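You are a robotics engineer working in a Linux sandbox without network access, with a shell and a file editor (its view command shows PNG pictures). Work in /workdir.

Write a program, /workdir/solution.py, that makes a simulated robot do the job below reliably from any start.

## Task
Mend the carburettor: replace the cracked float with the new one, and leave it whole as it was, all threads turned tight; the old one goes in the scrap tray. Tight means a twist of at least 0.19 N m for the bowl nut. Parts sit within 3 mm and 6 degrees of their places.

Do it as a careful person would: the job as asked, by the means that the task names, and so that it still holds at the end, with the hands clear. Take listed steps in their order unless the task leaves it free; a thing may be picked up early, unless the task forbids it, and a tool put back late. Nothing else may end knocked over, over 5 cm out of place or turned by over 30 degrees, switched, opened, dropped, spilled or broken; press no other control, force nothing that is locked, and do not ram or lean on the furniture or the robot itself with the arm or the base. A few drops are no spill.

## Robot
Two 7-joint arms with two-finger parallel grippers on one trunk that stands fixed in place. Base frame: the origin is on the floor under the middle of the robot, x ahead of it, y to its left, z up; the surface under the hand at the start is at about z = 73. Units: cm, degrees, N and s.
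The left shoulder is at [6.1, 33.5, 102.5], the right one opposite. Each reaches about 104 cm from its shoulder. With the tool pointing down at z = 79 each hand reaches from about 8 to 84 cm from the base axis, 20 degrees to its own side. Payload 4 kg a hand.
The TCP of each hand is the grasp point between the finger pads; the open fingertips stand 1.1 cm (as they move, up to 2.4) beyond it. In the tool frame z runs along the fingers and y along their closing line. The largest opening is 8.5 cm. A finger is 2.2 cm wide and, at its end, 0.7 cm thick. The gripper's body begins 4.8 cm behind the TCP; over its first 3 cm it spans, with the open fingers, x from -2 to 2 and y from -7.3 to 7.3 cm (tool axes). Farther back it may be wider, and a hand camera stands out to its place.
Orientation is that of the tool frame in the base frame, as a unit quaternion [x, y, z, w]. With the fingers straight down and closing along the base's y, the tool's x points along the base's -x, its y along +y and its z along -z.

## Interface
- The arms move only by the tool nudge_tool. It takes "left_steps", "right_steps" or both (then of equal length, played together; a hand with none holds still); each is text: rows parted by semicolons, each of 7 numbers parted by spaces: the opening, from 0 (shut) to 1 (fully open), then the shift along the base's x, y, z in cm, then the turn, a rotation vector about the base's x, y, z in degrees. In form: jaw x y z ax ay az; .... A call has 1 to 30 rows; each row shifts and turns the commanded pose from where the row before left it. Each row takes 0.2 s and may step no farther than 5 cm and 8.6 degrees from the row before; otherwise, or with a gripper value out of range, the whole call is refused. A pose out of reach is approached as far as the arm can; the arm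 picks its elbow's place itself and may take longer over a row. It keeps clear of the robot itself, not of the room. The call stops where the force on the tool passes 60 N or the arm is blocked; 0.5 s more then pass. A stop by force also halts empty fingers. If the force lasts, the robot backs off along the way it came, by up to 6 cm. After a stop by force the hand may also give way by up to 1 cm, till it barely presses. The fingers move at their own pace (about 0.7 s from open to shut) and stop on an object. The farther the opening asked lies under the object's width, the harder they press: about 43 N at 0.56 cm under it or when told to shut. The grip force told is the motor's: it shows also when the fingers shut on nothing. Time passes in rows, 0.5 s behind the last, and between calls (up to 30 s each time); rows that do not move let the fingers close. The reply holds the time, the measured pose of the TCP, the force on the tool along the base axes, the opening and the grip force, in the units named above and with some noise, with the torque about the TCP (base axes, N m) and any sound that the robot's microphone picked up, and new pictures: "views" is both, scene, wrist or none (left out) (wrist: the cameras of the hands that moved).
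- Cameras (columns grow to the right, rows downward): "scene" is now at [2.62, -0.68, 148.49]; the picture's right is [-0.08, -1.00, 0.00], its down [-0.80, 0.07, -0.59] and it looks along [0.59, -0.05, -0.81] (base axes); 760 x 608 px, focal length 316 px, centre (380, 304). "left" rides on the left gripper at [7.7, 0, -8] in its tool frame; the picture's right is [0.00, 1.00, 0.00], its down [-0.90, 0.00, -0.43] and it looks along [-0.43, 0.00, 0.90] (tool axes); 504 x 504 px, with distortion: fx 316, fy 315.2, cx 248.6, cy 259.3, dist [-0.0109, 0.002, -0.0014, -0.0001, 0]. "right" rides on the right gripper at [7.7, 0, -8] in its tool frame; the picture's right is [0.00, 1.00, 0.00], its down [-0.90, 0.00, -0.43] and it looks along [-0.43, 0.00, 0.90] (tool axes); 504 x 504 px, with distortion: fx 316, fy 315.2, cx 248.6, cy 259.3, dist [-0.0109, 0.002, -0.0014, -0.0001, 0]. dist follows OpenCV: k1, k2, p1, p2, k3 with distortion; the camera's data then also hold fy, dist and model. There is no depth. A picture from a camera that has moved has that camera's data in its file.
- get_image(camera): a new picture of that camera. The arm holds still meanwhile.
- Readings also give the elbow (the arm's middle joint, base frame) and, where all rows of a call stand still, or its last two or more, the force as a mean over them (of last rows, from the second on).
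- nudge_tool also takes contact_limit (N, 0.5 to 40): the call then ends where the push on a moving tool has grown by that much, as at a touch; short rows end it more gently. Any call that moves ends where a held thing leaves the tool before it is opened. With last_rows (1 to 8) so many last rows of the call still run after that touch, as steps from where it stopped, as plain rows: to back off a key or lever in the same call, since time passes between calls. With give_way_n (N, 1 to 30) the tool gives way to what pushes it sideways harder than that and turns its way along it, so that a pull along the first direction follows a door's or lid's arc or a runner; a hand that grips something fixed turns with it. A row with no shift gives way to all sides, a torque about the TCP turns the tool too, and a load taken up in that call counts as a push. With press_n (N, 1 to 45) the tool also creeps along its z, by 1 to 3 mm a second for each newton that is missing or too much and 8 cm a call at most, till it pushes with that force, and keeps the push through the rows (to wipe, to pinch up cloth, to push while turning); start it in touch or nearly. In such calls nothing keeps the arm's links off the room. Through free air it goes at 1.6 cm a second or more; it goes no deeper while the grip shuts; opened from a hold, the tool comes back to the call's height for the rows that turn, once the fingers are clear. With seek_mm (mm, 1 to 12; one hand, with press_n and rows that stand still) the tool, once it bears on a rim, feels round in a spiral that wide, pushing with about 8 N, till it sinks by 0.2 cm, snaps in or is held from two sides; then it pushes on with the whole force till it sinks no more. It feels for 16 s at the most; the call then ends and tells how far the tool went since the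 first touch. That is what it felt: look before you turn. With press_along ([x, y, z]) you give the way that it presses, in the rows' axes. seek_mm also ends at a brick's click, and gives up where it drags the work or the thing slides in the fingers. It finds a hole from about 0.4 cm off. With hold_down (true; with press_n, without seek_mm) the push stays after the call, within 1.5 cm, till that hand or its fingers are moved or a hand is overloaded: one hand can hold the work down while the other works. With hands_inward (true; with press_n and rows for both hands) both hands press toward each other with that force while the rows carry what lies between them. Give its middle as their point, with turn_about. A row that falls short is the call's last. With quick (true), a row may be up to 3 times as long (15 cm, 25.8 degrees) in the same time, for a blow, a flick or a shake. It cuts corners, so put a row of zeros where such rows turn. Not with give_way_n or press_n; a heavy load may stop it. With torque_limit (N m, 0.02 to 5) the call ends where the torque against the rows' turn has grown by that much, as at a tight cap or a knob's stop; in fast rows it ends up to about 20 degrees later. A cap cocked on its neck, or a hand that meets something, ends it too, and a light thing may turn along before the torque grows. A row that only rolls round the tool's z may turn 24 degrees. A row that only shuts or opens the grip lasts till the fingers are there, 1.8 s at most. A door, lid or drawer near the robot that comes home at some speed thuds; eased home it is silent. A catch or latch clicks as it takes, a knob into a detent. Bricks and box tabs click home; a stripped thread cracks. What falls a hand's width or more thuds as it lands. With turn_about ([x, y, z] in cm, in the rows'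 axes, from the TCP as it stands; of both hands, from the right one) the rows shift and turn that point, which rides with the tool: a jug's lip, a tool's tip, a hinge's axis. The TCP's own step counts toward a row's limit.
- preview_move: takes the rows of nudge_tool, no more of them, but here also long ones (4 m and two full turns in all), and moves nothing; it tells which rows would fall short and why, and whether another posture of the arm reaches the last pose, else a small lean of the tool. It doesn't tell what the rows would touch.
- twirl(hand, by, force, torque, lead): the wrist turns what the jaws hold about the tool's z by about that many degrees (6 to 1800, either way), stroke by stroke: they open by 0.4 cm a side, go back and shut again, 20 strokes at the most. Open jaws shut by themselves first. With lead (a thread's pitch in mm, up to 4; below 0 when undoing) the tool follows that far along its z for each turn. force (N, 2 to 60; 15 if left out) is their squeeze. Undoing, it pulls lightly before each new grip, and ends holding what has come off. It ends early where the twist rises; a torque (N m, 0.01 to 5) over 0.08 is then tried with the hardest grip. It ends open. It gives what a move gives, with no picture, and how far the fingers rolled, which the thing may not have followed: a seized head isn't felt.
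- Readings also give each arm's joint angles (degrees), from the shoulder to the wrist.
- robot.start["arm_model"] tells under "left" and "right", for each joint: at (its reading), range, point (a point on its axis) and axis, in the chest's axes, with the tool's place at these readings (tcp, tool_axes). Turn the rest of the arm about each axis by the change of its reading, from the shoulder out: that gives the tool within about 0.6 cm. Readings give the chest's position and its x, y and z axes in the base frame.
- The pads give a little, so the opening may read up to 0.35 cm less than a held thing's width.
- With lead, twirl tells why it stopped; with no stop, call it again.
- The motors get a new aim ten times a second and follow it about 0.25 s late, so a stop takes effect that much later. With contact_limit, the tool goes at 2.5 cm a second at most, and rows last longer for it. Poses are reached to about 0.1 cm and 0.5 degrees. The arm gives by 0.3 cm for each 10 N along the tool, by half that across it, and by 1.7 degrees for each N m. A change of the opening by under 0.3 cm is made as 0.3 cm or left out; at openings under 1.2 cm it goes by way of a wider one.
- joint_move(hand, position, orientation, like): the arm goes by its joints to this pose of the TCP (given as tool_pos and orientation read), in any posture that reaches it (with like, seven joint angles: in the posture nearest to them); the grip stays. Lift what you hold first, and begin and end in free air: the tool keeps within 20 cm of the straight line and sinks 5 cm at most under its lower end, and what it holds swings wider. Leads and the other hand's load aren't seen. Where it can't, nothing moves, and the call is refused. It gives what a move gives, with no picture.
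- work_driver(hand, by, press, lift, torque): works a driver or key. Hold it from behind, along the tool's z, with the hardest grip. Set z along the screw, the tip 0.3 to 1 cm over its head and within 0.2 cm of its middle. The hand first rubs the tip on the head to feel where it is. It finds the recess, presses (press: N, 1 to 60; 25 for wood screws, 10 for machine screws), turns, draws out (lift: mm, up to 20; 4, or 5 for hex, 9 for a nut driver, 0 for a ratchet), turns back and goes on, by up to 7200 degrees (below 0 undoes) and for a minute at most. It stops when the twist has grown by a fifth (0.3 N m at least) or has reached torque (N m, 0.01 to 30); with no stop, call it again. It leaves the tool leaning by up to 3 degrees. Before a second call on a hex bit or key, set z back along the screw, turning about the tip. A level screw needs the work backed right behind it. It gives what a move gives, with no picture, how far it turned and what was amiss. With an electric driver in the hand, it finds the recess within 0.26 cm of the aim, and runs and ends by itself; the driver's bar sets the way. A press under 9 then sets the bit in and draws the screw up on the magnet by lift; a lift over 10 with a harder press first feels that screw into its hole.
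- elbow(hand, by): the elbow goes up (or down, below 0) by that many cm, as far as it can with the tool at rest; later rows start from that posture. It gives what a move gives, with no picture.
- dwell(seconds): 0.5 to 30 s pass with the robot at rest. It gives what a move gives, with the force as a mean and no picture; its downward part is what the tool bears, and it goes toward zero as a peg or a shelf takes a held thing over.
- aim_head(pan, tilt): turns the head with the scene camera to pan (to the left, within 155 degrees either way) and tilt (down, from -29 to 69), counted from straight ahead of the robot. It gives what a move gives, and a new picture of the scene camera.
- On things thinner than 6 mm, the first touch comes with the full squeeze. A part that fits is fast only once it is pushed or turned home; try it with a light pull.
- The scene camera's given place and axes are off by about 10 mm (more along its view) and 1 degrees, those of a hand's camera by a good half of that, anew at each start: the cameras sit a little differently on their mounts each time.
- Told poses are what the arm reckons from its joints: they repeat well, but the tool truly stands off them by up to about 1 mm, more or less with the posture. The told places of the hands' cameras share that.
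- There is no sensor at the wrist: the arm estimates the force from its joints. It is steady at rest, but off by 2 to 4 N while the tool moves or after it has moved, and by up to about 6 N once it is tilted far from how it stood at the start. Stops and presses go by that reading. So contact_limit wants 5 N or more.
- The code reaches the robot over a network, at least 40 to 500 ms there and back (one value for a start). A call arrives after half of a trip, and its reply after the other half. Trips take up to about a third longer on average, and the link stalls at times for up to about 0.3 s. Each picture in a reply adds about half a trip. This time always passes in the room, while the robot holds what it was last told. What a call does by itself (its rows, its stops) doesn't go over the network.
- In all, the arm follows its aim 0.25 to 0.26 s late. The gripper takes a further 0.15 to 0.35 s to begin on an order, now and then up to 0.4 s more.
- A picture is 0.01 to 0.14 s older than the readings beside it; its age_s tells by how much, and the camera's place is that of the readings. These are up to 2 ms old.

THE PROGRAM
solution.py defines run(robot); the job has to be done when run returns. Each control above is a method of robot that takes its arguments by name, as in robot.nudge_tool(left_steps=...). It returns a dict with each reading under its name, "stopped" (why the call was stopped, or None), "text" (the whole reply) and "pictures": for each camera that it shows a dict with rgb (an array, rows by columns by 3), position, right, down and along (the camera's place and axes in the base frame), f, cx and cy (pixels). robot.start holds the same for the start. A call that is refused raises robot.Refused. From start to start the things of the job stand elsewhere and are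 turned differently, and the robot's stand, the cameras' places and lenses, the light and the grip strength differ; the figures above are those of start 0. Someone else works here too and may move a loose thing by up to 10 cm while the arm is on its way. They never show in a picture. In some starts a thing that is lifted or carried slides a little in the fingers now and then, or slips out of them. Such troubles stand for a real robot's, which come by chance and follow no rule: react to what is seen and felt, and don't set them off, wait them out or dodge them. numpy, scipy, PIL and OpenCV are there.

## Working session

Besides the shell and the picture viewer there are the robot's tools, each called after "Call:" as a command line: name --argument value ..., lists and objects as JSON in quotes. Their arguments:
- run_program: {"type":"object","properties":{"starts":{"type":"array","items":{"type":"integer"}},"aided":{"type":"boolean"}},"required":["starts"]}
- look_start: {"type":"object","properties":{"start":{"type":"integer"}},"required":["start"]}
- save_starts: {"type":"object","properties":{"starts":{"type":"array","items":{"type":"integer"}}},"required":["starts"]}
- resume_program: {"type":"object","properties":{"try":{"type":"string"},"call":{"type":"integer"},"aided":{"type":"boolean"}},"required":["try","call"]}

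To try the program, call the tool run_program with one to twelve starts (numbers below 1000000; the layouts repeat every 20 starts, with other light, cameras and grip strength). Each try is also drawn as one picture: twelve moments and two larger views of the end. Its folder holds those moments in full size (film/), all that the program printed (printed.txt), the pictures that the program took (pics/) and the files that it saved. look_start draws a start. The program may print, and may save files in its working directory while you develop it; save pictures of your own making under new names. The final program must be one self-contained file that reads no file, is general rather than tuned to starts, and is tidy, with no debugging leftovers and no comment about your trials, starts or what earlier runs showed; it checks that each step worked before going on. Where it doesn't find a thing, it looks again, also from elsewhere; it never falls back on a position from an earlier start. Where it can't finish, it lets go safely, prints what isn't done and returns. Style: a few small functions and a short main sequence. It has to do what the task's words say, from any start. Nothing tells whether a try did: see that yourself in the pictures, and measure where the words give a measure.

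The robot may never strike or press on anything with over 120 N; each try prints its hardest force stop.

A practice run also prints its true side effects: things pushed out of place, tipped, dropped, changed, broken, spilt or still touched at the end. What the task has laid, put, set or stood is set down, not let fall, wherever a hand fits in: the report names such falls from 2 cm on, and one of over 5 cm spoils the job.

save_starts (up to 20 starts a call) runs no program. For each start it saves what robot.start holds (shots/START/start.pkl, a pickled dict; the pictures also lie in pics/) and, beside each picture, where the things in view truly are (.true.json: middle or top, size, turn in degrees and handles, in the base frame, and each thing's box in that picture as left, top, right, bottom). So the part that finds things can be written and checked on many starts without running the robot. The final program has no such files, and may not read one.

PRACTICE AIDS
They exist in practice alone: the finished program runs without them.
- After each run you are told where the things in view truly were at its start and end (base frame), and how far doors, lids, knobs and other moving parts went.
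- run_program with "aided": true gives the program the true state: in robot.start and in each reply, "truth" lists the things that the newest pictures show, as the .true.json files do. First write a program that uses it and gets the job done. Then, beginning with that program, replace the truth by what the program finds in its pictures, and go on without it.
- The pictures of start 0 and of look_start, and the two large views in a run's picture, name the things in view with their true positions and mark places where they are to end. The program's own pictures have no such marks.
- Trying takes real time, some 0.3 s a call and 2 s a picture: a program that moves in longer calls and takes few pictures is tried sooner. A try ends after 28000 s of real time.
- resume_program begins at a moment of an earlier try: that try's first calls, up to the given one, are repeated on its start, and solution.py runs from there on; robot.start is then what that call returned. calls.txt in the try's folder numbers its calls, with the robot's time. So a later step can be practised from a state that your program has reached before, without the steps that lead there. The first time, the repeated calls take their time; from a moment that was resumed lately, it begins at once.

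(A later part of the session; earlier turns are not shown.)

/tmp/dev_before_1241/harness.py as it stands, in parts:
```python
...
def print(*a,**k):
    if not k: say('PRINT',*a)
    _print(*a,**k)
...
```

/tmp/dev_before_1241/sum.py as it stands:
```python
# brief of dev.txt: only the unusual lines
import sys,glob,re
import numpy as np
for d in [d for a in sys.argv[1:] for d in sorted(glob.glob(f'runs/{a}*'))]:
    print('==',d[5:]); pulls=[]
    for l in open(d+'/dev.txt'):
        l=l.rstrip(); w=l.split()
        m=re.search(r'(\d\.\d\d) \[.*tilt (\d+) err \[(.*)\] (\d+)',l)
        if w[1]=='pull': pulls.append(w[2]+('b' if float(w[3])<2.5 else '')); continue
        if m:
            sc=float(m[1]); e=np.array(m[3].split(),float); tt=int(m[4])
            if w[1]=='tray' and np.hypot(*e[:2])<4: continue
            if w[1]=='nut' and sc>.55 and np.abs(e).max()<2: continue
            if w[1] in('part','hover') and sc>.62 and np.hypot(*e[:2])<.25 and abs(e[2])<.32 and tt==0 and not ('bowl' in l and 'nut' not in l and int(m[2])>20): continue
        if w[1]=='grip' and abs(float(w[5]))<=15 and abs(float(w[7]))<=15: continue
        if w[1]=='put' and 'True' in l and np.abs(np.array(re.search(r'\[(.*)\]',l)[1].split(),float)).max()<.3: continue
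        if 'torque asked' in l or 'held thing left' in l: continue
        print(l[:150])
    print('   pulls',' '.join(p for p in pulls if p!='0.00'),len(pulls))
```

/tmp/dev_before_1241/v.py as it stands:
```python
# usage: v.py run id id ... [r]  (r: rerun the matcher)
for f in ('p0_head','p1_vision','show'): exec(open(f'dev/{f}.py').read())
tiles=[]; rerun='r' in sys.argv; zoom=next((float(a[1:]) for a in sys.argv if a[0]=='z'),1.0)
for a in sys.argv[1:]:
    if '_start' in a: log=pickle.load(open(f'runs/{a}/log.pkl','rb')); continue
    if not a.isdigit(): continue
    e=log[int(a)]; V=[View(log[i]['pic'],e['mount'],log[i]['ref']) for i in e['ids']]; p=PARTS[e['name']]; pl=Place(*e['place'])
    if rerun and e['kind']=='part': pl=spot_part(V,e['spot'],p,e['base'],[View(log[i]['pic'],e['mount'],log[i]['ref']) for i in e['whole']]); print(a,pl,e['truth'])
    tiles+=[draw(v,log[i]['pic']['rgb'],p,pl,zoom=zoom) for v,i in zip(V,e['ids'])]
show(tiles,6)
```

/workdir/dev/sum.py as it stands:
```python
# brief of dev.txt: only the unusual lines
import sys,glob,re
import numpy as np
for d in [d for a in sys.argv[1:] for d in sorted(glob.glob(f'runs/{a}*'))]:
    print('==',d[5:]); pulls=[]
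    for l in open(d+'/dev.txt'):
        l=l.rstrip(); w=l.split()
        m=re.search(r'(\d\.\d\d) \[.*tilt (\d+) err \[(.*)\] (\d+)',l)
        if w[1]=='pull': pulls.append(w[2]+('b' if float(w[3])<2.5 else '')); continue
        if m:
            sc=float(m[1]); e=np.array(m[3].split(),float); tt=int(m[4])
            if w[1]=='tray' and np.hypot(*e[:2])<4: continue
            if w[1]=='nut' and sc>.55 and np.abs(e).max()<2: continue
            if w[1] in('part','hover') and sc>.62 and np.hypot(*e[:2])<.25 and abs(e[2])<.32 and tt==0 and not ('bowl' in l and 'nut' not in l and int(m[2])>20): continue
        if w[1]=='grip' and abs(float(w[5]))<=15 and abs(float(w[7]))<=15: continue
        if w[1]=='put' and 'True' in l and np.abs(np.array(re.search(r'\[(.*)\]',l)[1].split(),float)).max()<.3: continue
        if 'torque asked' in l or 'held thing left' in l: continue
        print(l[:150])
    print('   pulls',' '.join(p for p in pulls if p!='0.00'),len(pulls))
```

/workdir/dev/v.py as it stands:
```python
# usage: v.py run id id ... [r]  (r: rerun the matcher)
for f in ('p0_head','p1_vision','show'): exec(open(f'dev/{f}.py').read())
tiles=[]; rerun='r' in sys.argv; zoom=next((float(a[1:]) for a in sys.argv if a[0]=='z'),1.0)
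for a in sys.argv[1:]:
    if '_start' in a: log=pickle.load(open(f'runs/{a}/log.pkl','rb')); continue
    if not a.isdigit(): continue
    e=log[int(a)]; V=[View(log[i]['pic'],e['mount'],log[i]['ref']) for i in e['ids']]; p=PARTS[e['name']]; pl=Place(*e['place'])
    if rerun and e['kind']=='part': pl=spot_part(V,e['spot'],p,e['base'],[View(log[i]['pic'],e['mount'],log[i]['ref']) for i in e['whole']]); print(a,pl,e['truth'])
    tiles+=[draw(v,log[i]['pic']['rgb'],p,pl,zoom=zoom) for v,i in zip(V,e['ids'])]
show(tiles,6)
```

Call:
run_program --starts '[13,14,15,16,17,18,19,0,1,2,3,8]' --aided true

```text
start 13: the program ran to its end; ended at 1142 s after 466 calls; force stops 0; side effects: none; picture: runs/034_start13/film.png
truly, at the start (base frame, cm): new float middle [35.6, -10.4, 74.0], turned -114.0 degrees; float bowl middle [54.2, -10.0, 80.7], turned -90.0 degrees; bowl nut middle [54.2, -10.0, 83.6], turned -90.0 degrees; scrap tray top [66.2, 2.0, 73.4], turned -90.0 degrees; variator boss middle [51.7, -31.0, 74.9], turned -90.0 degrees; flange nut middle [52.9, 16.0, 74.8], turned -90.0 degrees; stem seal middle [52.9, 20.5, 74.8], turned -90.0 degrees; plate slide middle [57.2, -30.8, 73.8], turned -90.0 degrees; outer valve spring middle [58.6, 20.0, 75.9], turned -90.0 degrees; spring seat middle [52.9, 25.3, 75.2], turned -90.0 degrees; plate slide middle [61.7, -30.8, 73.8], turned -90.0 degrees; inner valve spring middle [58.6, 25.3, 75.9], turned -90.0 degrees; rocker carrier middle [64.5, 18.2, 75.1], turned -90.0 degrees; plate slide middle [66.2, -30.8, 73.8], turned -90.0 degrees; scrap tray middle [66.2, 2.0, 74.2], turned -90.0 degrees; roller weight middle [51.7, -55.0, 74.7], turned -90.0 degrees
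truly, at the end (base frame, cm): new float middle [54.1, -10.0, 80.1], turned -126.0 degrees; float bowl middle [54.2, -9.9, 80.7], turned -77.0 degrees; bowl nut middle [54.2, -10.0, 83.6], turned -111.0 degrees; cracked float middle [66.2, 2.1, 74.4], turned -46.0 degrees; scrap tray top [66.2, 2.0, 73.4], turned -90.0 degrees; spring seat middle [52.9, 47.7, 75.2], turned -90.0 degrees; roller weight middle [51.7, -55.0, 74.7], turned -90.0 degrees; variator boss middle [51.7, -31.0, 74.9], turned -90.0 degrees; roller weight middle [51.7, -59.5, 74.7], turned -90.0 degrees; inner valve spring middle [58.6, 47.7, 75.9], turned -90.0 degrees; lapped cylinder head middle [59.0, 36.6, 80.6], turned -90.0 degrees; roller weight middle [56.7, -55.0, 74.7], turned -90.0 degrees; roller weight middle [51.7, -64.0, 74.7], turned -90.0 degrees; roller holder middle [54.2, -59.5, 73.5], turned -90.0 degrees; spring seat middle [52.9, 25.3, 75.2], turned -90.0 degrees; roller weight middle [56.7, -59.5, 74.7], turned -90.0 degrees
float bowl: it slipped out of the fingers
float bowl: it slipped out of the fingers
The carburettor is mended.

start 14: the program ran to its end; ended at 449 s after 201 calls; force stops 0; side effects: none; picture: runs/034_start14/film.png
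truly, at the start (base frame, cm): new float middle [54.8, -6.3, 74.0], turned 131.0 degrees; float bowl middle [59.2, 5.0, 80.7], turned -90.0 degrees; bowl nut middle [59.2, 5.0, 83.6], turned -90.0 degrees; scrap tray top [71.2, 17.0, 73.4], turned -90.0 degrees; variator boss middle [56.7, -16.0, 74.9], turned -90.0 degrees; flange nut middle [57.9, 31.0, 74.8], turned -90.0 degrees; stem seal middle [57.9, 35.5, 74.8], turned -90.0 degrees; outer valve spring middle [63.6, 35.0, 75.9], turned -90.0 degrees; spring seat middle [57.9, 40.3, 75.2], turned -90.0 degrees; plate slide middle [62.2, -15.8, 73.8], turned -90.0 degrees; inner valve spring middle [63.6, 40.3, 75.9], turned -90.0 degrees; plate slide middle [66.7, -15.8, 73.8], turned -90.0 degrees; rocker carrier middle [69.5, 33.2, 75.1], turned -90.0 degrees; spring retainer middle [69.7, 40.7, 74.8], turned -90.0 degrees; plate slide middle [71.2, -15.8, 73.8], turned -90.0 degrees; lapped cylinder head middle [64.0, 51.6, 80.6], turned -90.0 degrees
truly, at the end (base frame, cm): new float middle [54.8, -6.3, 74.0], turned 131.0 degrees; float bowl middle [59.2, 5.0, 80.7], turned -90.0 degrees; bowl nut middle [59.2, 5.1, 84.2], turned -81.0 degrees; scrap tray top [71.2, 17.0, 73.4], turned -90.0 degrees; roller weight middle [56.7, -44.5, 74.7], turned -90.0 degrees; roller weight middle [56.7, -49.0, 74.7], turned -90.0 degrees; roller weight middle [56.7, -40.0, 74.7], turned -90.0 degrees; spring seat middle [57.9, 40.3, 75.2], turned -90.0 degrees; roller holder middle [59.2, -44.5, 73.5], turned -90.0 degrees; flange nut middle [57.9, 31.0, 74.8], turned -90.0 degrees; roller weight middle [61.7, -44.5, 74.7], turned -90.0 degrees; lapped cylinder head middle [64.0, 51.6, 80.6], turned -90.0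 degrees; roller weight middle [61.7, -49.0, 74.7], turned -90.0 degrees; roller weight middle [61.7, -40.0, 74.7], turned -90.0 degrees
The carburettor is not mended: the nut does not come undone.

start 15: the program ran to its end; ended at 1108 s after 428 calls; force stops 0; side effects: none; picture: runs/034_start15/film.png
truly, at the start (base frame, cm): new float middle [45.1, -15.6, 74.0], turned -77.0 degrees; float bowl middle [54.2, 0.0, 80.7], turned -90.0 degrees; bowl nut middle [54.2, 0.0, 83.6], turned -90.0 degrees; scrap tray top [66.2, 12.0, 73.4], turned -90.0 degrees; variator boss middle [51.7, -21.0, 74.9], turned -90.0 degrees; flange nut middle [52.9, 26.0, 74.8], turned -90.0 degrees; stem seal middle [52.9, 30.5, 74.8], turned -90.0 degrees; plate slide middle [57.2, -20.8, 73.8], turned -90.0 degrees; outer valve spring middle [58.6, 30.0, 75.9], turned -90.0 degrees; spring seat middle [52.9, 35.3, 75.2], turned -90.0 degrees; plate slide middle [61.7, -20.8, 73.8], turned -90.0 degrees; inner valve spring middle [58.6, 35.3, 75.9], turned -90.0 degrees; rocker carrier middle [64.5, 28.2, 75.1], turned -90.0 degrees; scrap tray middle [66.2, 12.0, 74.2], turned -90.0 degrees; plate slide middle [66.2, -20.8, 73.8], turned -90.0 degrees
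truly, at the end (base frame, cm): float bowl middle [54.2, 0.0, 80.7], turned -80.0 degrees; bowl nut middle [54.2, 0.0, 83.6], turned -124.0 degrees; cracked float middle [66.2, 11.9, 74.4], turned -94.0 degrees; scrap tray top [66.2, 12.0, 73.4], turned -90.0 degrees; roller weight middle [51.7, -45.0, 74.7], turned -90.0 degrees; roller weight middle [51.7, -49.5, 74.7], turned -90.0 degrees; roller weight middle [51.7, -54.0, 74.7], turned -90.0 degrees; spring seat middle [52.9, 35.3, 75.2], turned -90.0 degrees; spring seat middle [52.9, 57.7, 75.2], turned -90.0 degrees; lapped cylinder head middle [59.0, 46.6, 80.6], turned -90.0 degrees; roller holder middle [54.2, -49.5, 73.5], turned -90.0 degrees; roller weight middle [56.7, -45.0, 74.7], turned -90.0 degrees; roller weight middle [56.7, -49.5, 74.7], turned -90.0 degrees; stem seal middle [52.9, 30.5, 74.8], turned -90.0 degrees; roller weight middle [56.7, -54.0, 74.7], turned -90.0 degrees; inner valve spring middle [58.6, 35.3, 75.9], turned -90.0 degrees
The carburettor is mended.

start 16: the program ran to its end; ended at 1173 s after 432 calls; force stops 0; side effects: none; picture: runs/034_start16/film.png
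truly, at the start (base frame, cm): new float middle [72.6, 6.6, 74.0], turned -139.0 degrees; float bowl middle [59.2, 10.0, 80.7], turned -90.0 degrees; bowl nut middle [59.2, 10.0, 83.6], turned -90.0 degrees; scrap tray top [71.2, 22.0, 73.4], turned -90.0 degrees; variator boss middle [56.7, -11.0, 74.9], turned -90.0 degrees; plate slide middle [62.2, -10.9, 73.8], turned -90.0 degrees; flange nut middle [57.9, 36.0, 74.8], turned -90.0 degrees; plate slide middle [66.7, -10.9, 73.8], turned -90.0 degrees; stem seal middle [57.9, 40.5, 74.8], turned -90.0 degrees; roller weight middle [56.7, -35.0, 74.7], turned -90.0 degrees
truly, at the end (base frame, cm): float bowl middle [59.3, 10.0, 80.7], turned -69.0 degrees; bowl nut middle [59.2, 10.0, 83.6], turned -114.0 degrees; cracked float middle [71.3, 22.0, 74.4], turned -76.0 degrees; scrap tray top [71.2, 22.0, 73.4], turned -90.0 degrees; roller weight middle [56.7, -44.0, 74.7], turned -90.0 degrees; roller weight middle [56.7, -39.5, 74.7], turned -90.0 degrees; spring seat middle [57.9, 45.3, 75.2], turned -90.0 degrees; stem seal middle [57.9, 40.5, 74.8], turned -90.0 degrees; roller weight middle [56.7, -35.0, 74.7], turned -90.0 degrees; flange nut middle [57.9, 36.0, 74.8], turned -90.0 degrees; roller holder middle [59.2, -39.5, 73.5], turned -90.0 degrees; roller weight middle [61.7, -44.0, 74.7], turned -90.0 degrees; roller weight middle [61.7, -39.5, 74.7], turned -90.0 degrees
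The carburettor is mended.

start 17: the program ran to its end; ended at 1355 s after 476 calls; force stops 0; side effects: none; picture: runs/034_start17/film.png
truly, at the start (base frame, cm): new float middle [40.6, -9.1, 74.0], turned -100.0 degrees; float bowl middle [59.2, 0.0, 80.7], turned -90.0 degrees; bowl nut middle [59.2, 0.0, 83.6], turned -90.0 degrees; scrap tray top [71.2, 12.0, 73.4], turned -90.0 degrees; variator boss middle [56.7, -21.0, 74.9], turned -90.0 degrees; plate slide middle [62.2, -20.9, 73.8], turned -90.0 degrees; plate slide middle [66.7, -20.9, 73.8], turned -90.0 degrees; flange nut middle [57.9, 26.0, 74.8], turned -90.0 degrees; plate slide middle [71.2, -20.9, 73.8], turned -90.0 degrees; stem seal middle [57.9, 30.5, 74.8], turned -90.0 degrees; spring seat middle [57.9, 35.3, 75.2], turned -90.0 degrees; outer valve spring middle [63.6, 30.0, 75.9], turned -90.0 degrees; roller weight middle [56.7, -45.0, 74.7], turned -90.0 degrees; roller weight middle [61.7, -45.0, 74.7], turned -90.0 degrees; inner valve spring middle [63.6, 35.3, 75.9], turned -90.0 degrees; roller weight middle [56.7, -49.5, 74.7], turned -90.0 degrees
truly, at the end (base frame, cm): float bowl middle [59.2, 0.0, 80.7], turned -99.0 degrees; bowl nut middle [59.2, 0.0, 83.6], turned -115.0 degrees; cracked float middle [71.2, 11.8, 74.4], turned -146.0 degrees; scrap tray top [71.2, 12.0, 73.4], turned -90.0 degrees; roller weight middle [56.7, -45.0, 74.7], turned -90.0 degrees; roller weight middle [56.7, -49.5, 74.7], turned -90.0 degrees; roller weight middle [56.7, -54.0, 74.7], turned -90.0 degrees; spring seat middle [57.9, 35.3, 75.2], turned -90.0 degrees; spring seat middle [57.9, 57.7, 75.2], turned -90.0 degrees; roller holder middle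 [59.2, -49.5, 73.5], turned -90.0 degrees; lapped cylinder head middle [64.1, 46.6, 80.6], turned -90.0 degrees; roller weight middle [61.7, -45.0, 74.7], turned -90.0 degrees; roller weight middle [61.7, -49.5, 74.7], turned -90.0 degrees
The carburettor is mended.

start 18: the program ran to its end; ended at 1154 s after 472 calls; force stops 0; side effects: none; picture: runs/034_start18/film.png
truly, at the start (base frame, cm): new float middle [73.5, -13.9, 74.0], turned -145.0 degrees; float bowl middle [59.2, -10.0, 80.7], turned -90.0 degrees; bowl nut middle [59.2, -10.0, 83.6], turned -90.0 degrees; scrap tray top [71.2, 2.0, 73.4], turned -90.0 degrees; flange nut middle [57.9, 16.0, 74.8], turned -90.0 degrees; stem seal middle [57.9, 20.5, 74.8], turned -90.0 degrees; spring seat middle [57.9, 25.3, 75.2], turned -90.0 degrees; outer valve spring middle [63.6, 20.0, 75.9], turned -90.0 degrees; inner valve spring middle [63.6, 25.3, 75.9], turned -90.0 degrees; variator boss middle [56.7, -31.0, 74.9], turned -90.0 degrees; rocker carrier middle [69.5, 18.2, 75.1], turned -90.0 degrees; lapped cylinder head middle [64.1, 36.6, 80.6], turned -90.0 degrees; plate slide middle [62.2, -30.9, 73.8], turned -90.0 degrees; spring retainer middle [69.7, 25.7, 74.8], turned -90.0 degrees
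truly, at the end (base frame, cm): float bowl middle [59.3, -10.0, 80.7], turned -111.0 degrees; bowl nut middle [59.2, -10.0, 83.6], turned -124.0 degrees; cracked float middle [71.1, 1.7, 74.4], turned 54.0 degrees; scrap tray top [71.2, 2.0, 73.4], turned -90.0 degrees; spring seat middle [57.9, 47.7, 75.2], turned -90.0 degrees; roller weight middle [56.7, -55.0, 74.7], turned -90.0 degrees; variator boss middle [56.7, -31.0, 74.9], turned -90.0 degrees; roller weight middle [56.7, -59.5, 74.7], turned -90.0 degrees
bowl nut: it slipped out of the fingers
The carburettor is mended.

start 19: the program ran to its end; ended at 1110 s after 453 calls; force stops 0; side effects: none; picture: runs/034_start19/film.png
truly, at the start (base frame, cm): new float middle [48.4, -2.6, 74.0], turned 18.0 degrees; float bowl middle [59.2, 5.0, 80.7], turned -90.0 degrees; bowl nut middle [59.2, 5.0, 83.6], turned -90.0 degrees; scrap tray top [66.0, -5.7, 73.4], turned -80.0 degrees; flange nut middle [57.9, 31.0, 74.8], turned -90.0 degrees; stem seal middle [57.9, 35.5, 74.8], turned -90.0 degrees; outer valve spring middle [63.6, 35.0, 75.9], turned -90.0 degrees; spring seat middle [57.9, 40.3, 75.2], turned -90.0 degrees; variator boss middle [56.7, -16.0, 74.9], turned -90.0 degrees; inner valve spring middle [63.6, 40.3, 75.9], turned -90.0 degrees; rocker carrier middle [69.5, 33.2, 75.1], turned -90.0 degrees; plate slide middle [62.2, -15.8, 73.8], turned -90.0 degrees; spring retainer middle [69.7, 40.7, 74.8], turned -90.0 degrees; plate slide middle [66.7, -15.8, 73.8], turned -90.0 degrees; roller weight middle [56.7, -40.0, 74.7], turned -90.0 degrees; lapped cylinder head middle [64.0, 51.6, 80.6], turned -90.0 degrees
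truly, at the end (base frame, cm): float bowl middle [59.2, 5.0, 80.7], turned -100.0 degrees; bowl nut middle [59.2, 5.0, 83.6], turned -153.0 degrees; cracked float middle [66.1, -5.7, 74.4], turned -84.0 degrees; scrap tray top [66.0, -5.7, 73.4], turned -80.0 degrees; roller weight middle [56.7, -44.5, 74.7], turned -90.0 degrees; roller weight middle [56.7, -49.0, 74.7], turned -90.0 degrees; roller weight middle [56.7, -40.0, 74.7], turned -90.0 degrees; spring seat middle [57.9, 40.3, 75.2], turned -90.0 degrees; stem seal middle [57.9, 35.5, 74.8], turned -90.0 degrees; roller holder middle [59.2, -44.5, 73.5], turned -90.0 degrees; flange nut middle [57.9, 31.0, 74.8], turned -90.0 degrees; roller weight middle [61.7, -44.5, 74.7], turned -90.0 degrees; roller weight middle [61.7, -49.0, 74.7], turned -90.0 degrees; roller weight middle [61.7, -40.0, 74.7], turned -90.0 degrees
new float: the fingers did not close on it
The carburettor is mended.

start 0: the program ran to its end; ended at 1145 s after 443 calls; force stops 0; side effects: none; picture: runs/034_start0/film.png
truly, at the start (base frame, cm): new float middle [70.4, -9.2, 74.0], turned 51.0 degrees; float bowl middle [59.2, -5.0, 80.7], turned -90.0 degrees; bowl nut middle [59.2, -5.0, 83.6], turned -90.0 degrees; scrap tray top [71.2, 7.0, 73.4], turned -90.0 degrees; flange nut middle [57.9, 21.0, 74.8], turned -90.0 degrees; stem seal middle [57.9, 25.5, 74.8], turned -90.0 degrees; variator boss middle [56.7, -26.0, 74.9], turned -90.0 degrees; outer valve spring middle [63.6, 25.0, 75.9], turned -90.0 degrees; spring seat middle [57.9, 30.3, 75.2], turned -90.0 degrees; inner valve spring middle [63.6, 30.3, 75.9], turned -90.0 degrees; plate slide middle [62.2, -25.9, 73.8],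 turned -90.0 degrees; rocker carrier middle [69.5, 23.2, 75.1], turned -90.0 degrees; scrap tray middle [71.2, 7.0, 74.2], turned -90.0 degrees
truly, at the end (base frame, cm): new float middle [59.2, -5.0, 80.1], turned 58.0 degrees; float bowl middle [59.2, -5.1, 80.7], turned -90.0 degrees; bowl nut middle [59.2, -5.0, 83.6], turned -123.0 degrees; cracked float middle [71.0, 6.8, 74.4], turned -69.0 degrees; scrap tray top [71.2, 7.0, 73.4], turned -90.0 degrees; roller weight middle [56.7, -50.0, 74.7], turned -90.0 degrees; roller weight middle [56.7, -54.5, 74.7], turned -90.0 degrees; spring seat middle [57.9, 52.7, 75.2], turned -90.0 degrees; roller weight middle [56.7, -59.0, 74.7], turned -90.0 degrees; spring seat middle [57.9, 30.3, 75.2], turned -90.0 degrees; lapped cylinder head middle [64.1, 41.6, 80.6], turned -90.0 degrees; roller weight middle [61.7, -50.0, 74.7], turned -90.0 degrees
The carburettor is mended.

start 1: the program ran to its end; ended at 1172 s after 437 calls; force stops 0; side effects: none; picture: runs/034_start1/film.png
truly, at the start (base frame, cm): new float middle [64.8, -5.3, 74.0], turned 72.0 degrees; float bowl middle [59.2, 5.0, 80.7], turned -90.0 degrees; bowl nut middle [59.2, 5.0, 83.6], turned -90.0 degrees; scrap tray top [71.2, 17.0, 73.4], turned -90.0 degrees; variator boss middle [56.7, -16.0, 74.9], turned -90.0 degrees; plate slide middle [62.2, -15.8, 73.8], turned -90.0 degrees; plate slide middle [66.7, -15.8, 73.8], turned -90.0 degrees; flange nut middle [57.9, 31.0, 74.8], turned -90.0 degrees; plate slide middle [71.2, -15.8, 73.8], turned -90.0 degrees; stem seal middle [57.9, 35.5, 74.8], turned -90.0 degrees; outer valve spring middle [63.6, 35.0, 75.9], turned -90.0 degrees; spring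 seat middle [57.9, 40.3, 75.2], turned -90.0 degrees; inner valve spring middle [63.6, 40.3, 75.9], turned -90.0 degrees; rocker carrier middle [69.5, 33.2, 75.1], turned -90.0 degrees; roller weight middle [56.7, -40.0, 74.7], turned -90.0 degrees; scrap tray middle [71.2, 17.0, 74.2], turned -90.0 degrees
truly, at the end (base frame, cm): float bowl middle [59.1, 5.0, 80.7], turned -81.0 degrees; bowl nut middle [59.2, 5.0, 83.6], turned -113.0 degrees; cracked float middle [71.2, 16.9, 74.4], turned -127.0 degrees; scrap tray top [71.2, 17.0, 73.4], turned -90.0 degrees; roller weight middle [56.7, -44.5, 74.7], turned -90.0 degrees; roller weight middle [56.7, -49.0, 74.7], turned -90.0 degrees; roller weight middle [56.7, -40.0, 74.7], turned -90.0 degrees; spring seat middle [57.9, 40.3, 75.2], turned -90.0 degrees; stem seal middle [57.9, 35.5, 74.8], turned -90.0 degrees; roller holder middle [59.2, -44.5, 73.5], turned -90.0 degrees; flange nut middle [57.9, 31.0, 74.8], turned -90.0 degrees; roller weight middle [61.7, -44.5, 74.7], turned -90.0 degrees; roller weight middle [61.7, -49.0, 74.7], turned -90.0 degrees; roller weight middle [61.7, -40.0, 74.7], turned -90.0 degrees; lapped cylinder head middle [64.0, 51.6, 80.6], turned -90.0 degrees
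The carburettor is mended.

start 2: the program ran to its end; ended at 1141 s after 448 calls; force stops 0; side effects: none; picture: runs/034_start2/film.png
truly, at the start (base frame, cm): new float middle [69.5, -10.7, 74.0], turned -19.0 degrees; float bowl middle [59.2, -10.0, 80.7], turned -90.0 degrees; bowl nut middle [59.2, -10.0, 83.6], turned -90.0 degrees; scrap tray top [71.2, 2.0, 73.4], turned -90.0 degrees; variator boss middle [56.7, -31.0, 74.9], turned -90.0 degrees; plate slide middle [62.2, -30.8, 73.8], turned -90.0 degrees; flange nut middle [57.9, 16.0, 74.8], turned -90.0 degrees; stem seal middle [57.9, 20.5, 74.8], turned -90.0 degrees; plate slide middle [66.7, -30.8, 73.8], turned -90.0 degrees; spring seat middle [57.9, 25.3, 75.2], turned -90.0 degrees; outer valve spring middle [63.6, 20.0, 75.9], turned -90.0 degrees; inner valve spring middle [63.6, 25.3, 75.9], turned -90.0 degrees; plate slide middle [71.2, -30.8, 73.8], turned -90.0 degrees; rocker carrier middle [69.5, 18.2, 75.1], turned -90.0 degrees; spring retainer middle [69.7, 25.7, 74.8], turned -90.0 degrees; lapped cylinder head middle [64.0, 36.6, 80.6], turned -90.0 degrees
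truly, at the end (base frame, cm): new float middle [59.3, -10.0, 80.1], turned -136.0 degrees; float bowl middle [59.2, -9.9, 80.7], turned -50.0 degrees; bowl nut middle [59.2, -10.0, 83.6], turned -117.0 degrees; cracked float middle [71.3, 1.9, 74.4], turned -46.0 degrees; scrap tray top [71.2, 2.0, 73.4], turned -90.0 degrees; spring seat middle [57.9, 47.7, 75.2], turned -90.0 degrees; roller weight middle [56.7, -55.0, 74.7], turned -90.0 degrees; variator boss middle [56.7, -31.0, 74.9], turned -90.0 degrees; roller weight middle [56.7, -59.5, 74.7], turned -90.0 degrees
The carburettor is mended.

start 3: the program ran to its end; ended at 1191 s after 486 calls; force stops 0; side effects: none; picture: runs/034_start3/film.png
truly, at the start (base frame, cm): new float middle [73.7, -7.5, 74.0], turned 100.0 degrees; float bowl middle [59.2, -5.0, 80.7], turned -90.0 degrees; bowl nut middle [59.2, -5.0, 83.6], turned -90.0 degrees; scrap tray top [71.2, 7.0, 73.4], turned -90.0 degrees; variator boss middle [56.7, -26.0, 74.9], turned -90.0 degrees; plate slide middle [62.2, -25.8, 73.8], turned -90.0 degrees; plate slide middle [66.7, -25.8, 73.8], turned -90.0 degrees; flange nut middle [57.9, 21.0, 74.8], turned -90.0 degrees; stem seal middle [57.9, 25.5, 74.8], turned -90.0 degrees; plate slide middle [71.2, -25.8, 73.8], turned -90.0 degrees; spring seat middle [57.9, 30.3, 75.2], turned -90.0 degrees; outer valve spring middle [63.6, 25.0, 75.9], turned -90.0 degrees; roller weight middle [56.7, -50.0, 74.7], turned -90.0 degrees; inner valve spring middle [63.6, 30.3, 75.9], turned -90.0 degrees; roller weight middle [61.7, -50.0, 74.7], turned -90.0 degrees; rocker carrier middle [69.5, 23.2, 75.1], turned -90.0 degrees
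truly, at the end (base frame, cm): new float middle [59.2, -4.9, 80.1], turned -2.0 degrees; float bowl middle [59.3, -4.9, 80.7], turned -90.0 degrees; bowl nut middle [59.2, -5.0, 83.6], turned -117.0 degrees; cracked float middle [71.2, 6.8, 74.4], turned -89.0 degrees; scrap tray top [71.2, 7.0, 73.4], turned -90.0 degrees; roller weight middle [56.7, -50.0, 74.7], turned -90.0 degrees; spring seat middle [57.9, 52.7, 75.2], turned -90.0 degrees; roller weight middle [56.7, -54.5, 74.7], turned -90.0 degrees; roller weight middle [56.7, -59.0, 74.7], turned -90.0 degrees; spring seat middle [57.9, 30.3, 75.2], turned -90.0 degrees; lapped cylinder head middle [64.0, 41.6, 80.6], turned -90.0 degrees
float bowl: it slipped out of the fingers
The carburettor is mended.

start 8: the program ran to its end; ended at 1250 s after 488 calls; force stops 0; side effects: none; picture: runs/034_start8/film.png
truly, at the start (base frame, cm): new float middle [54.3, -6.7, 74.0], turned 131.0 degrees; float bowl middle [54.2, 5.0, 80.7], turned -90.0 degrees; bowl nut middle [54.2, 5.0, 83.6], turned -90.0 degrees; scrap tray top [66.2, 17.0, 73.4], turned -90.0 degrees; variator boss middle [51.7, -16.0, 74.9], turned -90.0 degrees; flange nut middle [52.9, 31.0, 74.8], turned -90.0 degrees; plate slide middle [57.2, -15.9, 73.8], turned -90.0 degrees; stem seal middle [52.9, 35.5, 74.8], turned -90.0 degrees; outer valve spring middle [58.6, 35.0, 75.9], turned -90.0 degrees; plate slide middle [61.7, -15.9, 73.8], turned -90.0 degrees; spring seat middle [52.9, 40.3, 75.2], turned -90.0 degrees; plate slide middle [66.2, -15.9, 73.8], turned -90.0 degrees; inner valve spring middle [58.6, 40.3, 75.9], turned -90.0 degrees; rocker carrier middle [64.5, 33.2, 75.1],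 turned -90.0 degrees; scrap tray middle [66.2, 17.0, 74.2], turned -90.0 degrees; spring retainer middle [64.7, 40.7, 74.8], turned -90.0 degrees
truly, at the end (base frame, cm): float bowl middle [54.1, 5.0, 80.7], turned -87.0 degrees; bowl nut middle [54.2, 5.0, 83.6], turned 72.0 degrees; cracked float middle [66.2, 17.0, 74.4], turned -125.0 degrees; scrap tray top [66.2, 17.0, 73.4], turned -90.0 degrees; roller weight middle [51.7, -44.5, 74.7], turned -90.0 degrees; roller weight middle [51.7, -49.0, 74.7], turned -90.0 degrees; roller weight middle [51.7, -40.0, 74.7], turned -90.0 degrees; spring seat middle [52.9, 40.3, 75.2], turned -90.0 degrees; roller holder middle [54.2, -44.5, 73.5], turned -90.0 degrees; roller weight middle [56.7, -44.5, 74.7], turned -90.0 degrees; lapped cylinder head middle [59.1, 51.6, 80.6], turned -90.0 degrees; roller weight middle [56.7, -49.0, 74.7], turned -90.0 degrees; flange nut middle [52.9, 31.0, 74.8], turned -90.0 degrees; roller weight middle [56.7, -40.0, 74.7], turned -90.0 degrees; inner valve spring middle [58.6, 40.3, 75.9], turned -90.0 degrees; spring seat middle [52.9, 62.7, 75.2], turned -90.0 degrees
new float: it slipped out of the fingers
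jet baffle: it is no longer there
The carburettor is mended.
```

```bash
cd /workdir; python3 dev/sum.py 034 | grep -v "nut top\|measure\|mended\.$" | cut -c1-125; grep pull runs/034_start14/dev.txt | cut -c1-60
```

```text
== 034_start0
 533 put cracked float True miss [ 0.03 -0.06  0.5 ] lean -15
   pulls 0.21 0.25 0.00b 13
== 034_start1
 690    stop nudge_tool stopped in row 2 (left hand): it sank and bears again, or is held from two sides; the commanded pose 
 796    stop nudge_tool stopped in row 2 (left hand): it sank and bears again, or is held from two sides; the commanded pose 
 863    stop nudge_tool stopped in row 2 (left hand): it sank and bears again, or is held from two sides; the commanded pose 
   pulls 0.31 0.21 0.00b 13
== 034_start13
  30 nut 8 bowl nut 0.69 [54.29 -9.59 85.66] tilt 0 err [0.09 0.41 2.06] 0
 349 PRINT float bowl: it slipped out of the fingers
 548 part 88 new float 0.28 [41.93 -5.03 73.54] tilt 122 err [ 6.33  5.37 -0.46] 0
 748 PRINT float bowl: it slipped out of the fingers
   pulls 0.01 0.32 0.31 0.00b 13
== 034_start14
 441 PRINT The carburettor is not mended: the nut does not come undone.
   pulls 0.01 0.15 24
== 034_start15
 537 part 75 new float 0.62 [ 45.23 -15.08  75.  ] tilt 64 err [0.13 0.52 1.  ] 0
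 647    stop nudge_tool stopped in row 2 (left hand): it sank and bears again, or is held from two sides; the commanded pose 
   pulls 0.23 0.24 0.00b 13
== 034_start16
 549 part 70 cracked float 0.67 [71.66 22.19 74.57] tilt 18 err [0.36 0.19 0.17] 0
   pulls 0.01 0.01 0.27 0.28 0.00b 13
== 034_start17
 596 part 71 cracked float 0.70 [70.88 11.87 74.46] tilt 10 err [-0.32  0.07  0.06] 0
 624 part 79 new float 0.43 [71.12 12.08 74.85] tilt 135 err [30.52 21.18  0.85] 0
 640 part 83 new float 0.31 [71.3  12.   73.96] tilt 18 err [30.7  21.1  -0.04] 0
 654 part 87 new float 0.34 [71.01 11.8  74.5 ] tilt 1 err [30.41 20.9   0.5 ] 0
 669 part 91 new float 0.30 [71.54 12.22 73.5 ] tilt 19 err [30.94 21.32 -0.5 ] 0
 685 part 95 new float 0.24 [46.04 -1.57 74.23] tilt 49 err [5.44 7.53 0.23] 0
 702 part 99 new float 0.41 [70.94 11.73 74.49] tilt 4 err [30.34 20.83  0.49] 0
 717 part 103 new float 0.30 [71.52 12.15 73.47] tilt 18 err [30.92 21.25 -0.53] 0
 783    stop nudge_tool stopped in row 2 (left hand): it sank and bears again, or is held from two sides; the commanded pose 
1033    stop nudge_tool stopped in row 2 (left hand): it sank and bears again, or is held from two sides; the commanded pose 
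1332 part 151 cracked float 0.70 [70.88 11.89 74.48] tilt 10 err [-0.32  0.09  0.08] 0
   pulls 0.18 0.29 0.00b 0.01 13
== 034_start18
 276 PRINT bowl nut: it slipped out of the fingers
 503 put cracked float True miss [-0.01 -0.14  0.39] lean 15
 554 grip twist 210 lean -30 up -30 [-0.5  -0.    1.55]
   pulls 0.21 0.23 0.00b 13
== 034_start19
 239 hover 19 bowl nut 0.92 [59.05  5.21 84.17] tilt 0 err [-0.15  0.21 -0.03] 0
 450 hover 63 cracked float 0.77 [59.08  5.24 80.12] tilt 0 err [-0.12  0.24  0.02] 0
 532 hover 81 new float 0.96 [47.83 -2.73 74.02] tilt 0 err [0.93 0.67 0.02] 0
 538 PRINT new float: the fingers did not close on it
 576 hover 91 new float 0.96 [41.08 -6.35 74.02] tilt 0 err [-0.12  0.25  0.02] 0
 660    stop nudge_tool stopped in row 2 (left hand): it sank and bears again, or is held from two sides; the commanded pose 
   pulls 0.01 0.01 0.09 0.27 0.00b 13
== 034_start2
 523 put cracked float True miss [ 0.01 -0.01  0.39] lean -15
   pulls 0.25 0.28 0.00b 0.01 13
== 034_start3
   9 nut 2 bowl nut 0.54 [59.55 -5.32 82.78] tilt 0 err [ 0.35 -0.32 -0.82] 0
  15 nut 5 bowl nut 0.52 [59.61 -5.19 82.78] tilt 0 err [ 0.41 -0.19 -0.82] 0
  28 nut 11 bowl nut 0.44 [59.51 -5.22 82.5 ] tilt 0 err [ 0.31 -0.22 -1.1 ] 0
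 370 PRINT float bowl: it slipped out of the fingers
 582 put cracked float True miss [-0.05 -0.02  0.5 ] lean -15
 628 part 103 new float 0.53 [73.65 -7.43 74.28] tilt 4 err [-0.05  0.07  0.28] 0
 743    stop nudge_tool stopped in row 2 (right hand): it sank and bears again, or is held from two sides; the commanded pose
   pulls 0.31 0.23 0.00b 13
== 034_start8
 623 PRINT new float: it slipped out of the fingers
 714 hover 101 jet baffle 0.00 [44.21 -2.55 73.47] tilt 0 err [-0.69 -6.25 -0.03] 0
 714 PRINT jet baffle: it is no longer there
 733 part 105 jet baffle 0.64 [41.32  4.43 74.08] tilt 140 err [-3.58  0.73  0.58] 0
 783    stop nudge_tool stopped in row 2 (left hand): it sank and bears again, or is held from two sides; the commanded pose 
   pulls 0.01 0.33 0.26 0.00b 15
  90    pull 0.00 2.73 [59.22  5.25 85.53]
 105    pull 0.00 2.73 [59.22  5.14 85.59]
 120    pull 0.00 2.73 [59.21  5.15 85.55]
 135    pull 0.00 2.69 [59.21  5.19 85.66]
 150    pull 0.01 2.69 [59.19  4.99 85.54]
 165    pull 0.00 2.69 [59.23  5.18 85.61]
 180    pull 0.00 2.69 [59.21  5.21 85.55]
 195    pull 0.00 2.69 [59.22  5.27 85.68]
 210    pull 0.00 2.69 [59.23  5.33 85.69]
 225    pull 0.00 2.69 [59.21  5.14 85.56]
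 240    pull 0.00 2.69 [59.2   5.21 85.62]
 255    pull 0.00 2.69 [59.2   5.23 85.61]
 270    pull 0.00 2.69 [59.22  5.19 85.67]
 284    pull 0.00 2.69 [59.21  5.19 85.53]
 299    pull 0.00 2.69 [59.2   5.23 85.58]
 314    pull 0.00 2.77 [59.18  5.01 85.34]
 330    pull 0.00 2.69 [59.19  4.97 85.63]
 345    pull 0.00 2.73 [59.18  5.07 85.61]
 360    pull 0.00 2.77 [59.2   5.1  85.55]
 375    pull 0.00 2.69 [59.2   5.03 85.55]
 390    pull 0.00 2.69 [59.18  5.   85.57]
 404    pull 0.00 2.77 [59.18  5.04 85.51]
 419    pull 0.00 2.73 [59.2   5.03 85.65]
 434    pull 0.15 2.69 [59.14  5.05 85.61]
```

```bash
cd /workdir; grep -E " (250|-250)\. *\]| 250\.0?[0-9]*\]" runs/034_start14/calls.log | grep -v "\-250" | cut -c1-220 | head -26; echo; sed -n 22,34p runs/034_start14/calls.log | cut -c1-230
```

```text
33 88 nudge 14 j0.00 [  0.   0.   0.   0.   0. 250.] {} -> [59.22  5.25 85.53] yaw -99 z [0. 0.] w 2.73 F [-1.1, 2.7, 2.2] T [0.06, -0.1, -0.35] q7 -80.4 
40 103 nudge 14 j0.00 [  0.   0.   0.   0.   0. 250.] {} -> [59.22  5.14 85.58] yaw -98 z [ 0.01 -0.  ] w 2.73 F [3.1, 1.6, 1.0] T [-0.14, -0.11, -0.41] q7 -77.5 
47 118 nudge 14 j0.00 [  0.   0.   0.   0.   0. 250.] {} -> [59.22  5.15 85.54] yaw -99 z [0.01 0.01] w 2.73 F [1.0, 2.6, 1.4] T [-0.13, 0.07, -0.48] q7 -77.7 
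54 133 nudge 14 j0.00 [  0.   0.   0.   0.   0. 250.] {} -> [59.22  5.19 85.66] yaw -99 z [0. 0.] w 2.69 F [1.0, 2.0, -0.4] T [-0.06, 0.01, -0.43] q7 -77.5 
61 148 nudge 14 j0.00 [  0.   0.   0.   0.   0. 250.] {} -> [59.2   4.99 85.53] yaw -98 z [0.   0.01] w 2.69 F [1.2, 0.2, 1.2] T [0.17, -0.14, -0.3] q7 -78.2 
68 163 nudge 14 j0.00 [  0.   0.   0.   0.   0. 250.] {} -> [59.23  5.18 85.61] yaw -99 z [ 0.01 -0.  ] w 2.69 F [0.9, 0.8, 1.6] T [0.2, -0.04, -0.27] q7 -77.5 
75 178 nudge 14 j0.00 [  0.   0.   0.   0.   0. 250.] {} -> [59.21  5.21 85.55] yaw -98 z [0.01 0.  ] w 2.69 F [0.5, 1.4, 0.8] T [0.01, -0.21, -0.23] q7 -77.7 
82 192 nudge 14 j0.00 [  0.   0.   0.   0.   0. 250.] {} -> [59.23  5.27 85.68] yaw -98 z [ 0.01 -0.  ] w 2.69 F [1.5, 2.5, 1.4] T [-0.23, -0.04, -0.14] q7 -77.5 
89 208 nudge 14 j0.00 [  0.   0.   0.   0.   0. 250.] {} -> [59.23  5.34 85.69] yaw -98 z [-0. -0.] w 2.65 F [-1.8, 2.8, 1.1] T [-0.05, -0.07, -0.39] q7 -78.0 
96 222 nudge 14 j0.00 [  0.   0.   0.   0.   0. 250.] {} -> [59.21  5.14 85.56] yaw -98 z [0.01 0.01] w 2.69 F [0.1, 1.4, 0.3] T [-0.05, -0.27, -0.15] q7 -78.5 
103 237 nudge 14 j0.00 [  0.   0.   0.   0.   0. 250.] {} -> [59.2   5.21 85.62] yaw -98 z [ 0.01 -0.  ] w 2.69 F [1.5, 1.5, 2.6] T [0.08, 0.36, -0.04] q7 -78.0 
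110 252 nudge 14 j0.00 [  0.   0.   0.   0.   0. 250.] {} -> [59.2   5.24 85.61] yaw -98 z [0.01 0.  ] w 2.69 F [0.9, 1.9, -0.2] T [-0.16, -0.33, -0.06] q7 -78.0 
117 267 nudge 14 j0.00 [  0.   0.   0.   0.   0. 250.] {} -> [59.22  5.2  85.67] yaw -98 z [ 0. -0.] w 2.69 F [0.0, 1.6, 2.2] T [0.01, -0.33, -0.06] q7 -78.1 
124 282 nudge 14 j0.00 [  0.   0.   0.   0.   0. 250.] {} -> [59.21  5.19 85.53] yaw -98 z [ 0.01 -0.  ] w 2.69 F [-0.4, 2.8, 2.7] T [-0.22, -0.04, 0.07] q7 -78.3 
131 297 nudge 14 j0.00 [  0.   0.   0.   0.   0. 250.] {} -> [59.2   5.23 85.58] yaw -98 z [0.01 0.  ] w 2.69 F [-0.4, 2.3, 1.9] T [0.05, -0.05, -0.02] q7 -78.3 
138 312 nudge 14 j0.00 [  0.   0.   0.   0.   0. 250.] {} -> [59.18  5.01 85.34] yaw -98 z [ 0.01 -0.  ] w 2.77 F [2.2, -4.1, 1.8] T [0.01, -0.28, 0.07] q7 -78.0 
145 327 nudge 14 j0.00 [  0.   0.   0.   0.   0. 250.] {} -> [59.19  4.98 85.63] yaw -98 z [ 0. -0.] w 2.69 F [0.6, -1.2, 0.5] T [-0.31, -0.13, -0.09] q7 -78.1 
152 343 nudge 14 j0.00 [  0.   0.   0.   0.   0. 250.] {} -> [59.18  5.08 85.61] yaw -98 z [ 0.01 -0.  ] w 2.73 F [2.1, -1.8, 1.0] T [-0.1, -0.04, -0.03] q7 -78.3 
159 358 nudge 14 j0.00 [  0.   0.   0.   0.   0. 250.] {} -> [59.2   5.11 85.55] yaw -98 z [ 0.01 -0.  ] w 2.77 F [0.6, 0.1, 2.1] T [-0.19, -0.27, 0.09] q7 -78.5 
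166 372 nudge 14 j0.00 [  0.   0.   0.   0.   0. 250.] {} -> [59.2   5.03 85.55] yaw -98 z [ 0.01 -0.  ] w 2.69 F [2.8, -2.4, 0.2] T [0.0, 0.05, -0.3] q7 -78.0 
173 387 nudge 14 j0.00 [  0.   0.   0.   0.   0. 250.] {} -> [59.18  5.   85.57] yaw -98 z [-0.   -0.01] w 2.69 F [0.6, -1.6, 1.0] T [-0.03, 0.05, 0.0] q7 -78.1 
180 402 nudge 14 j0.00 [  0.   0.   0.   0.   0. 250.] {} -> [59.18  5.05 85.51] yaw -98 z [ 0.01 -0.  ] w 2.77 F [2.4, -0.5, 1.8] T [0.0, 0.13, -0.09] q7 -78.1 
187 417 nudge 14 j0.00 [  0.   0.   0.   0.   0. 250.] {} -> [59.2   5.03 85.65] yaw -98 z [ 0.01 -0.  ] w 2.73 F [3.2, -1.8, -0.1] T [-0.05, -0.02, -0.1] q7 -78.4 
194 432 nudge 14 j0.00 [  0.   0.   0.   0.   0. 250.] {} -> [59.16  5.03 85.63] yaw -98 z [0.01 0.  ] w 2.69 F [2.7, -0.9, 1.0] T [-0.05, 0.13, -0.12] q7 -78.4 

33 88 nudge 14 j0.00 [  0.   0.   0.   0.   0. 250.] {} -> [59.22  5.25 85.53] yaw -99 z [0. 0.] w 2.73 F [-1.1, 2.7, 2.2] T [0.06, -0.1, -0.35] q7 -80.4 
34 89 nudge 3 j0.00 [0.   0.   0.35 0.   0.   0.  ] {} -> [59.22  5.25 85.53] yaw -98 z [0. 0.] w 2.73 F [3.0, 2.1, -4.1] T [0.02, -0.35, -0.09] q7 -80.8 
35 90 nudge 1 j0.00 [ 0.    0.   -0.35  0.    0.    0.  ] {} -> [59.22  5.25 85.53] yaw -98 z [0. 0.] w 2.73 F [1.2, 2.8, 3.4] T [0.07, 0.05, -0.1] q7 -80.8 
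36 92 nudge 2 j4.00 [0. 0. 0. 0. 0. 0.] {} -> [59.12  5.16 85.41] yaw -98 z [0. 0.] w 4.02 F [-1.4, 0.3, -0.7] T [0.06, -0.29, 0.13] q7 -80.9 
37 96 nudge 14 j4.00 [   0.    0.    0.    0.    0. -250.] {} -> [59.23  5.18 85.46] yaw 12 z [ 0. -0.] w 4.02 F [0.6, 0.5, 1.4] T [-0.03, -0.04, -0.01] q7 109.8 
38 97 nudge 1 j4.00 [-0.07 -0.04  0.04  0.2   0.25  0.28] {} -> [59.05  5.08 85.52] yaw 12 z [-0.  0.] w 4.02 F [0.1, -0.1, -0.3] T [0.17, -0.18, 0.01] q7 109.7 
39 99 nudge 2 j0.00 [0. 0. 0. 0. 0. 0.] {} -> [59.15  5.01 85.5 ] yaw 12 z [ 0. -0.] w 2.69 F [1.6, -2.0, 1.0] T [-0.14, 0.02, 0.22] q7 109.5 
40 103 nudge 14 j0.00 [  0.   0.   0.   0.   0. 250.] {} -> [59.22  5.14 85.58] yaw -98 z [ 0.01 -0.  ] w 2.73 F [3.1, 1.6, 1.0] T [-0.14, -0.11, -0.41] q7 -77.5 
41 104 nudge 3 j0.00 [0.   0.   0.35 0.   0.   0.  ] {} -> [59.22  5.14 85.58] yaw -98 z [ 0.01 -0.  ] w 2.73 F [4.5, 0.2, -1.9] T [-0.18, 0.08, -0.25] q7 -77.8 
42 105 nudge 1 j0.00 [ 0.    0.   -0.35  0.    0.    0.  ] {} -> [59.22  5.14 85.59] yaw -98 z [ 0.01 -0.  ] w 2.73 F [4.0, 1.0, 1.5] T [-0.23, 0.04, -0.2] q7 -77.9 
43 107 nudge 2 j4.00 [0. 0. 0. 0. 0. 0.] {} -> [59.11  5.11 85.48] yaw -98 z [0.01 0.01] w 4.02 F [1.3, -0.4, 0.4] T [0.1, 0.15, 0.02] q7 -78.2 
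44 111 nudge 14 j4.00 [   0.    0.    0.    0.    0. -250.] {} -> [59.12  5.13 85.51] yaw 12 z [0. 0.] w 4.02 F [0.5, 0.3, -0.8] T [0.1, 0.02, -0.05] q7 109.3 
45 112 nudge 1 j4.00 [ 0.04  0.01 -0.01  0.    0.   -0.18] {} -> [59.17  5.09 85.47] yaw 12 z [-0.  0.] w 4.02 F [0.3, 0.0, 0.2] T [0.11, 0.14, 0.05] q7 109.8 
```

```bash
cd /workdir; ls runs/034_start14 runs/034_start14/film; sed -n 36,46p runs/034_start14/calls.txt | cut -c1-400; grep -c "" runs/034_start14/calls.txt
```

```text
runs/034_start14:
calls.log
calls.txt
dev.txt
film
film.png
log.pkl
pics
printed.txt
solution.py

runs/034_start14/film:
00_0s.png
01_33s.png
02_52s.png
03_83s.png
04_111s.png
05_133s.png
06_166s.png
07_201s.png
08_252s.png
09_314s.png
10_372s.png
11_449s.png
36 91.5 s nudge_tool
37 95.8 s nudge_tool
38 96.9 s nudge_tool
39 98.8 s nudge_tool
40 103.1 s nudge_tool
41 104.4 s nudge_tool
42 105.3 s nudge_tool
43 106.8 s nudge_tool
44 111.1 s nudge_tool
45 112.0 s nudge_tool
46 113.5 s nudge_tool
201
```

```bash
cd /workdir; for d in runs/034_* runs/033_* runs/028_* runs/031_*; do echo -n "$d: "; grep -E "  250\.\]" $d/calls.log | sed -E 's/.* w ([0-9.]+) .*T \[[^,]*, [^,]*, ([^]]*)\].*/\2/' | head -14 | tr '\n' ' '; echo; done; python3 - <<'E'
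import pickle
for s in (14,13,1):
    try:
        st=pickle.load(open(f'shots/{s}/start.pkl','rb')); print(s,[k for k in st], st['text'][:0])
    except Exception as e: print(e)
    break
E
python3 dev/v.py 034_start14 $(grep -m1 " nut " runs/034_start14/dev.txt | awk '{print $3}') >/dev/null; ls runs/034_start14/pics | head -30
```

```text
runs/034_start0: 
runs/034_start1: 
runs/034_start13: 
runs/034_start14: 
runs/034_start15: 
runs/034_start16: 
runs/034_start17: 
runs/034_start18: 
runs/034_start19: 
runs/034_start2: 
runs/034_start3: 
runs/034_start8: 
runs/033_start10: 
runs/033_start11: 
runs/033_start12: 
runs/033_start9: 
runs/028_start3: 
runs/028_start4: 
runs/028_start5: 
runs/028_start6: 
runs/028_start7: 
runs/031_start10: 
runs/031_start11: 
runs/031_start8: 
runs/031_start9: 
14 ['stopped', 'text', 't', 'left_tool_pos', 'left_orientation', 'left_ft_force', 'left_ft_torque', 'left_gripper_width', 'left_gripper_force', 'left_joint angles', 'left_elbow', 'right_tool_pos', 'right_orientation', 'right_ft_force', 'right_ft_torque', 'right_gripper_width', 'right_gripper_force', 'right_joint angles', 'right_elbow', 'chest position', 'chest axes', 'head pan, tilt', 'pictures', 'arm_model'] 
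000_left.json
000_left.png
000_right.json
000_right.png
000_scene.json
000_scene.png
004_left.json
004_left.png
006_left.json
006_left.png
009_left.json
009_left.png
011_left.json
011_left.png
014_left.json
014_left.png
016_left.json
016_left.png
019_left.json
019_left.png
021_left.json
021_left.png
024_left.json
024_left.png
026_left.json
026_left.png
029_left.json
029_left.png
```

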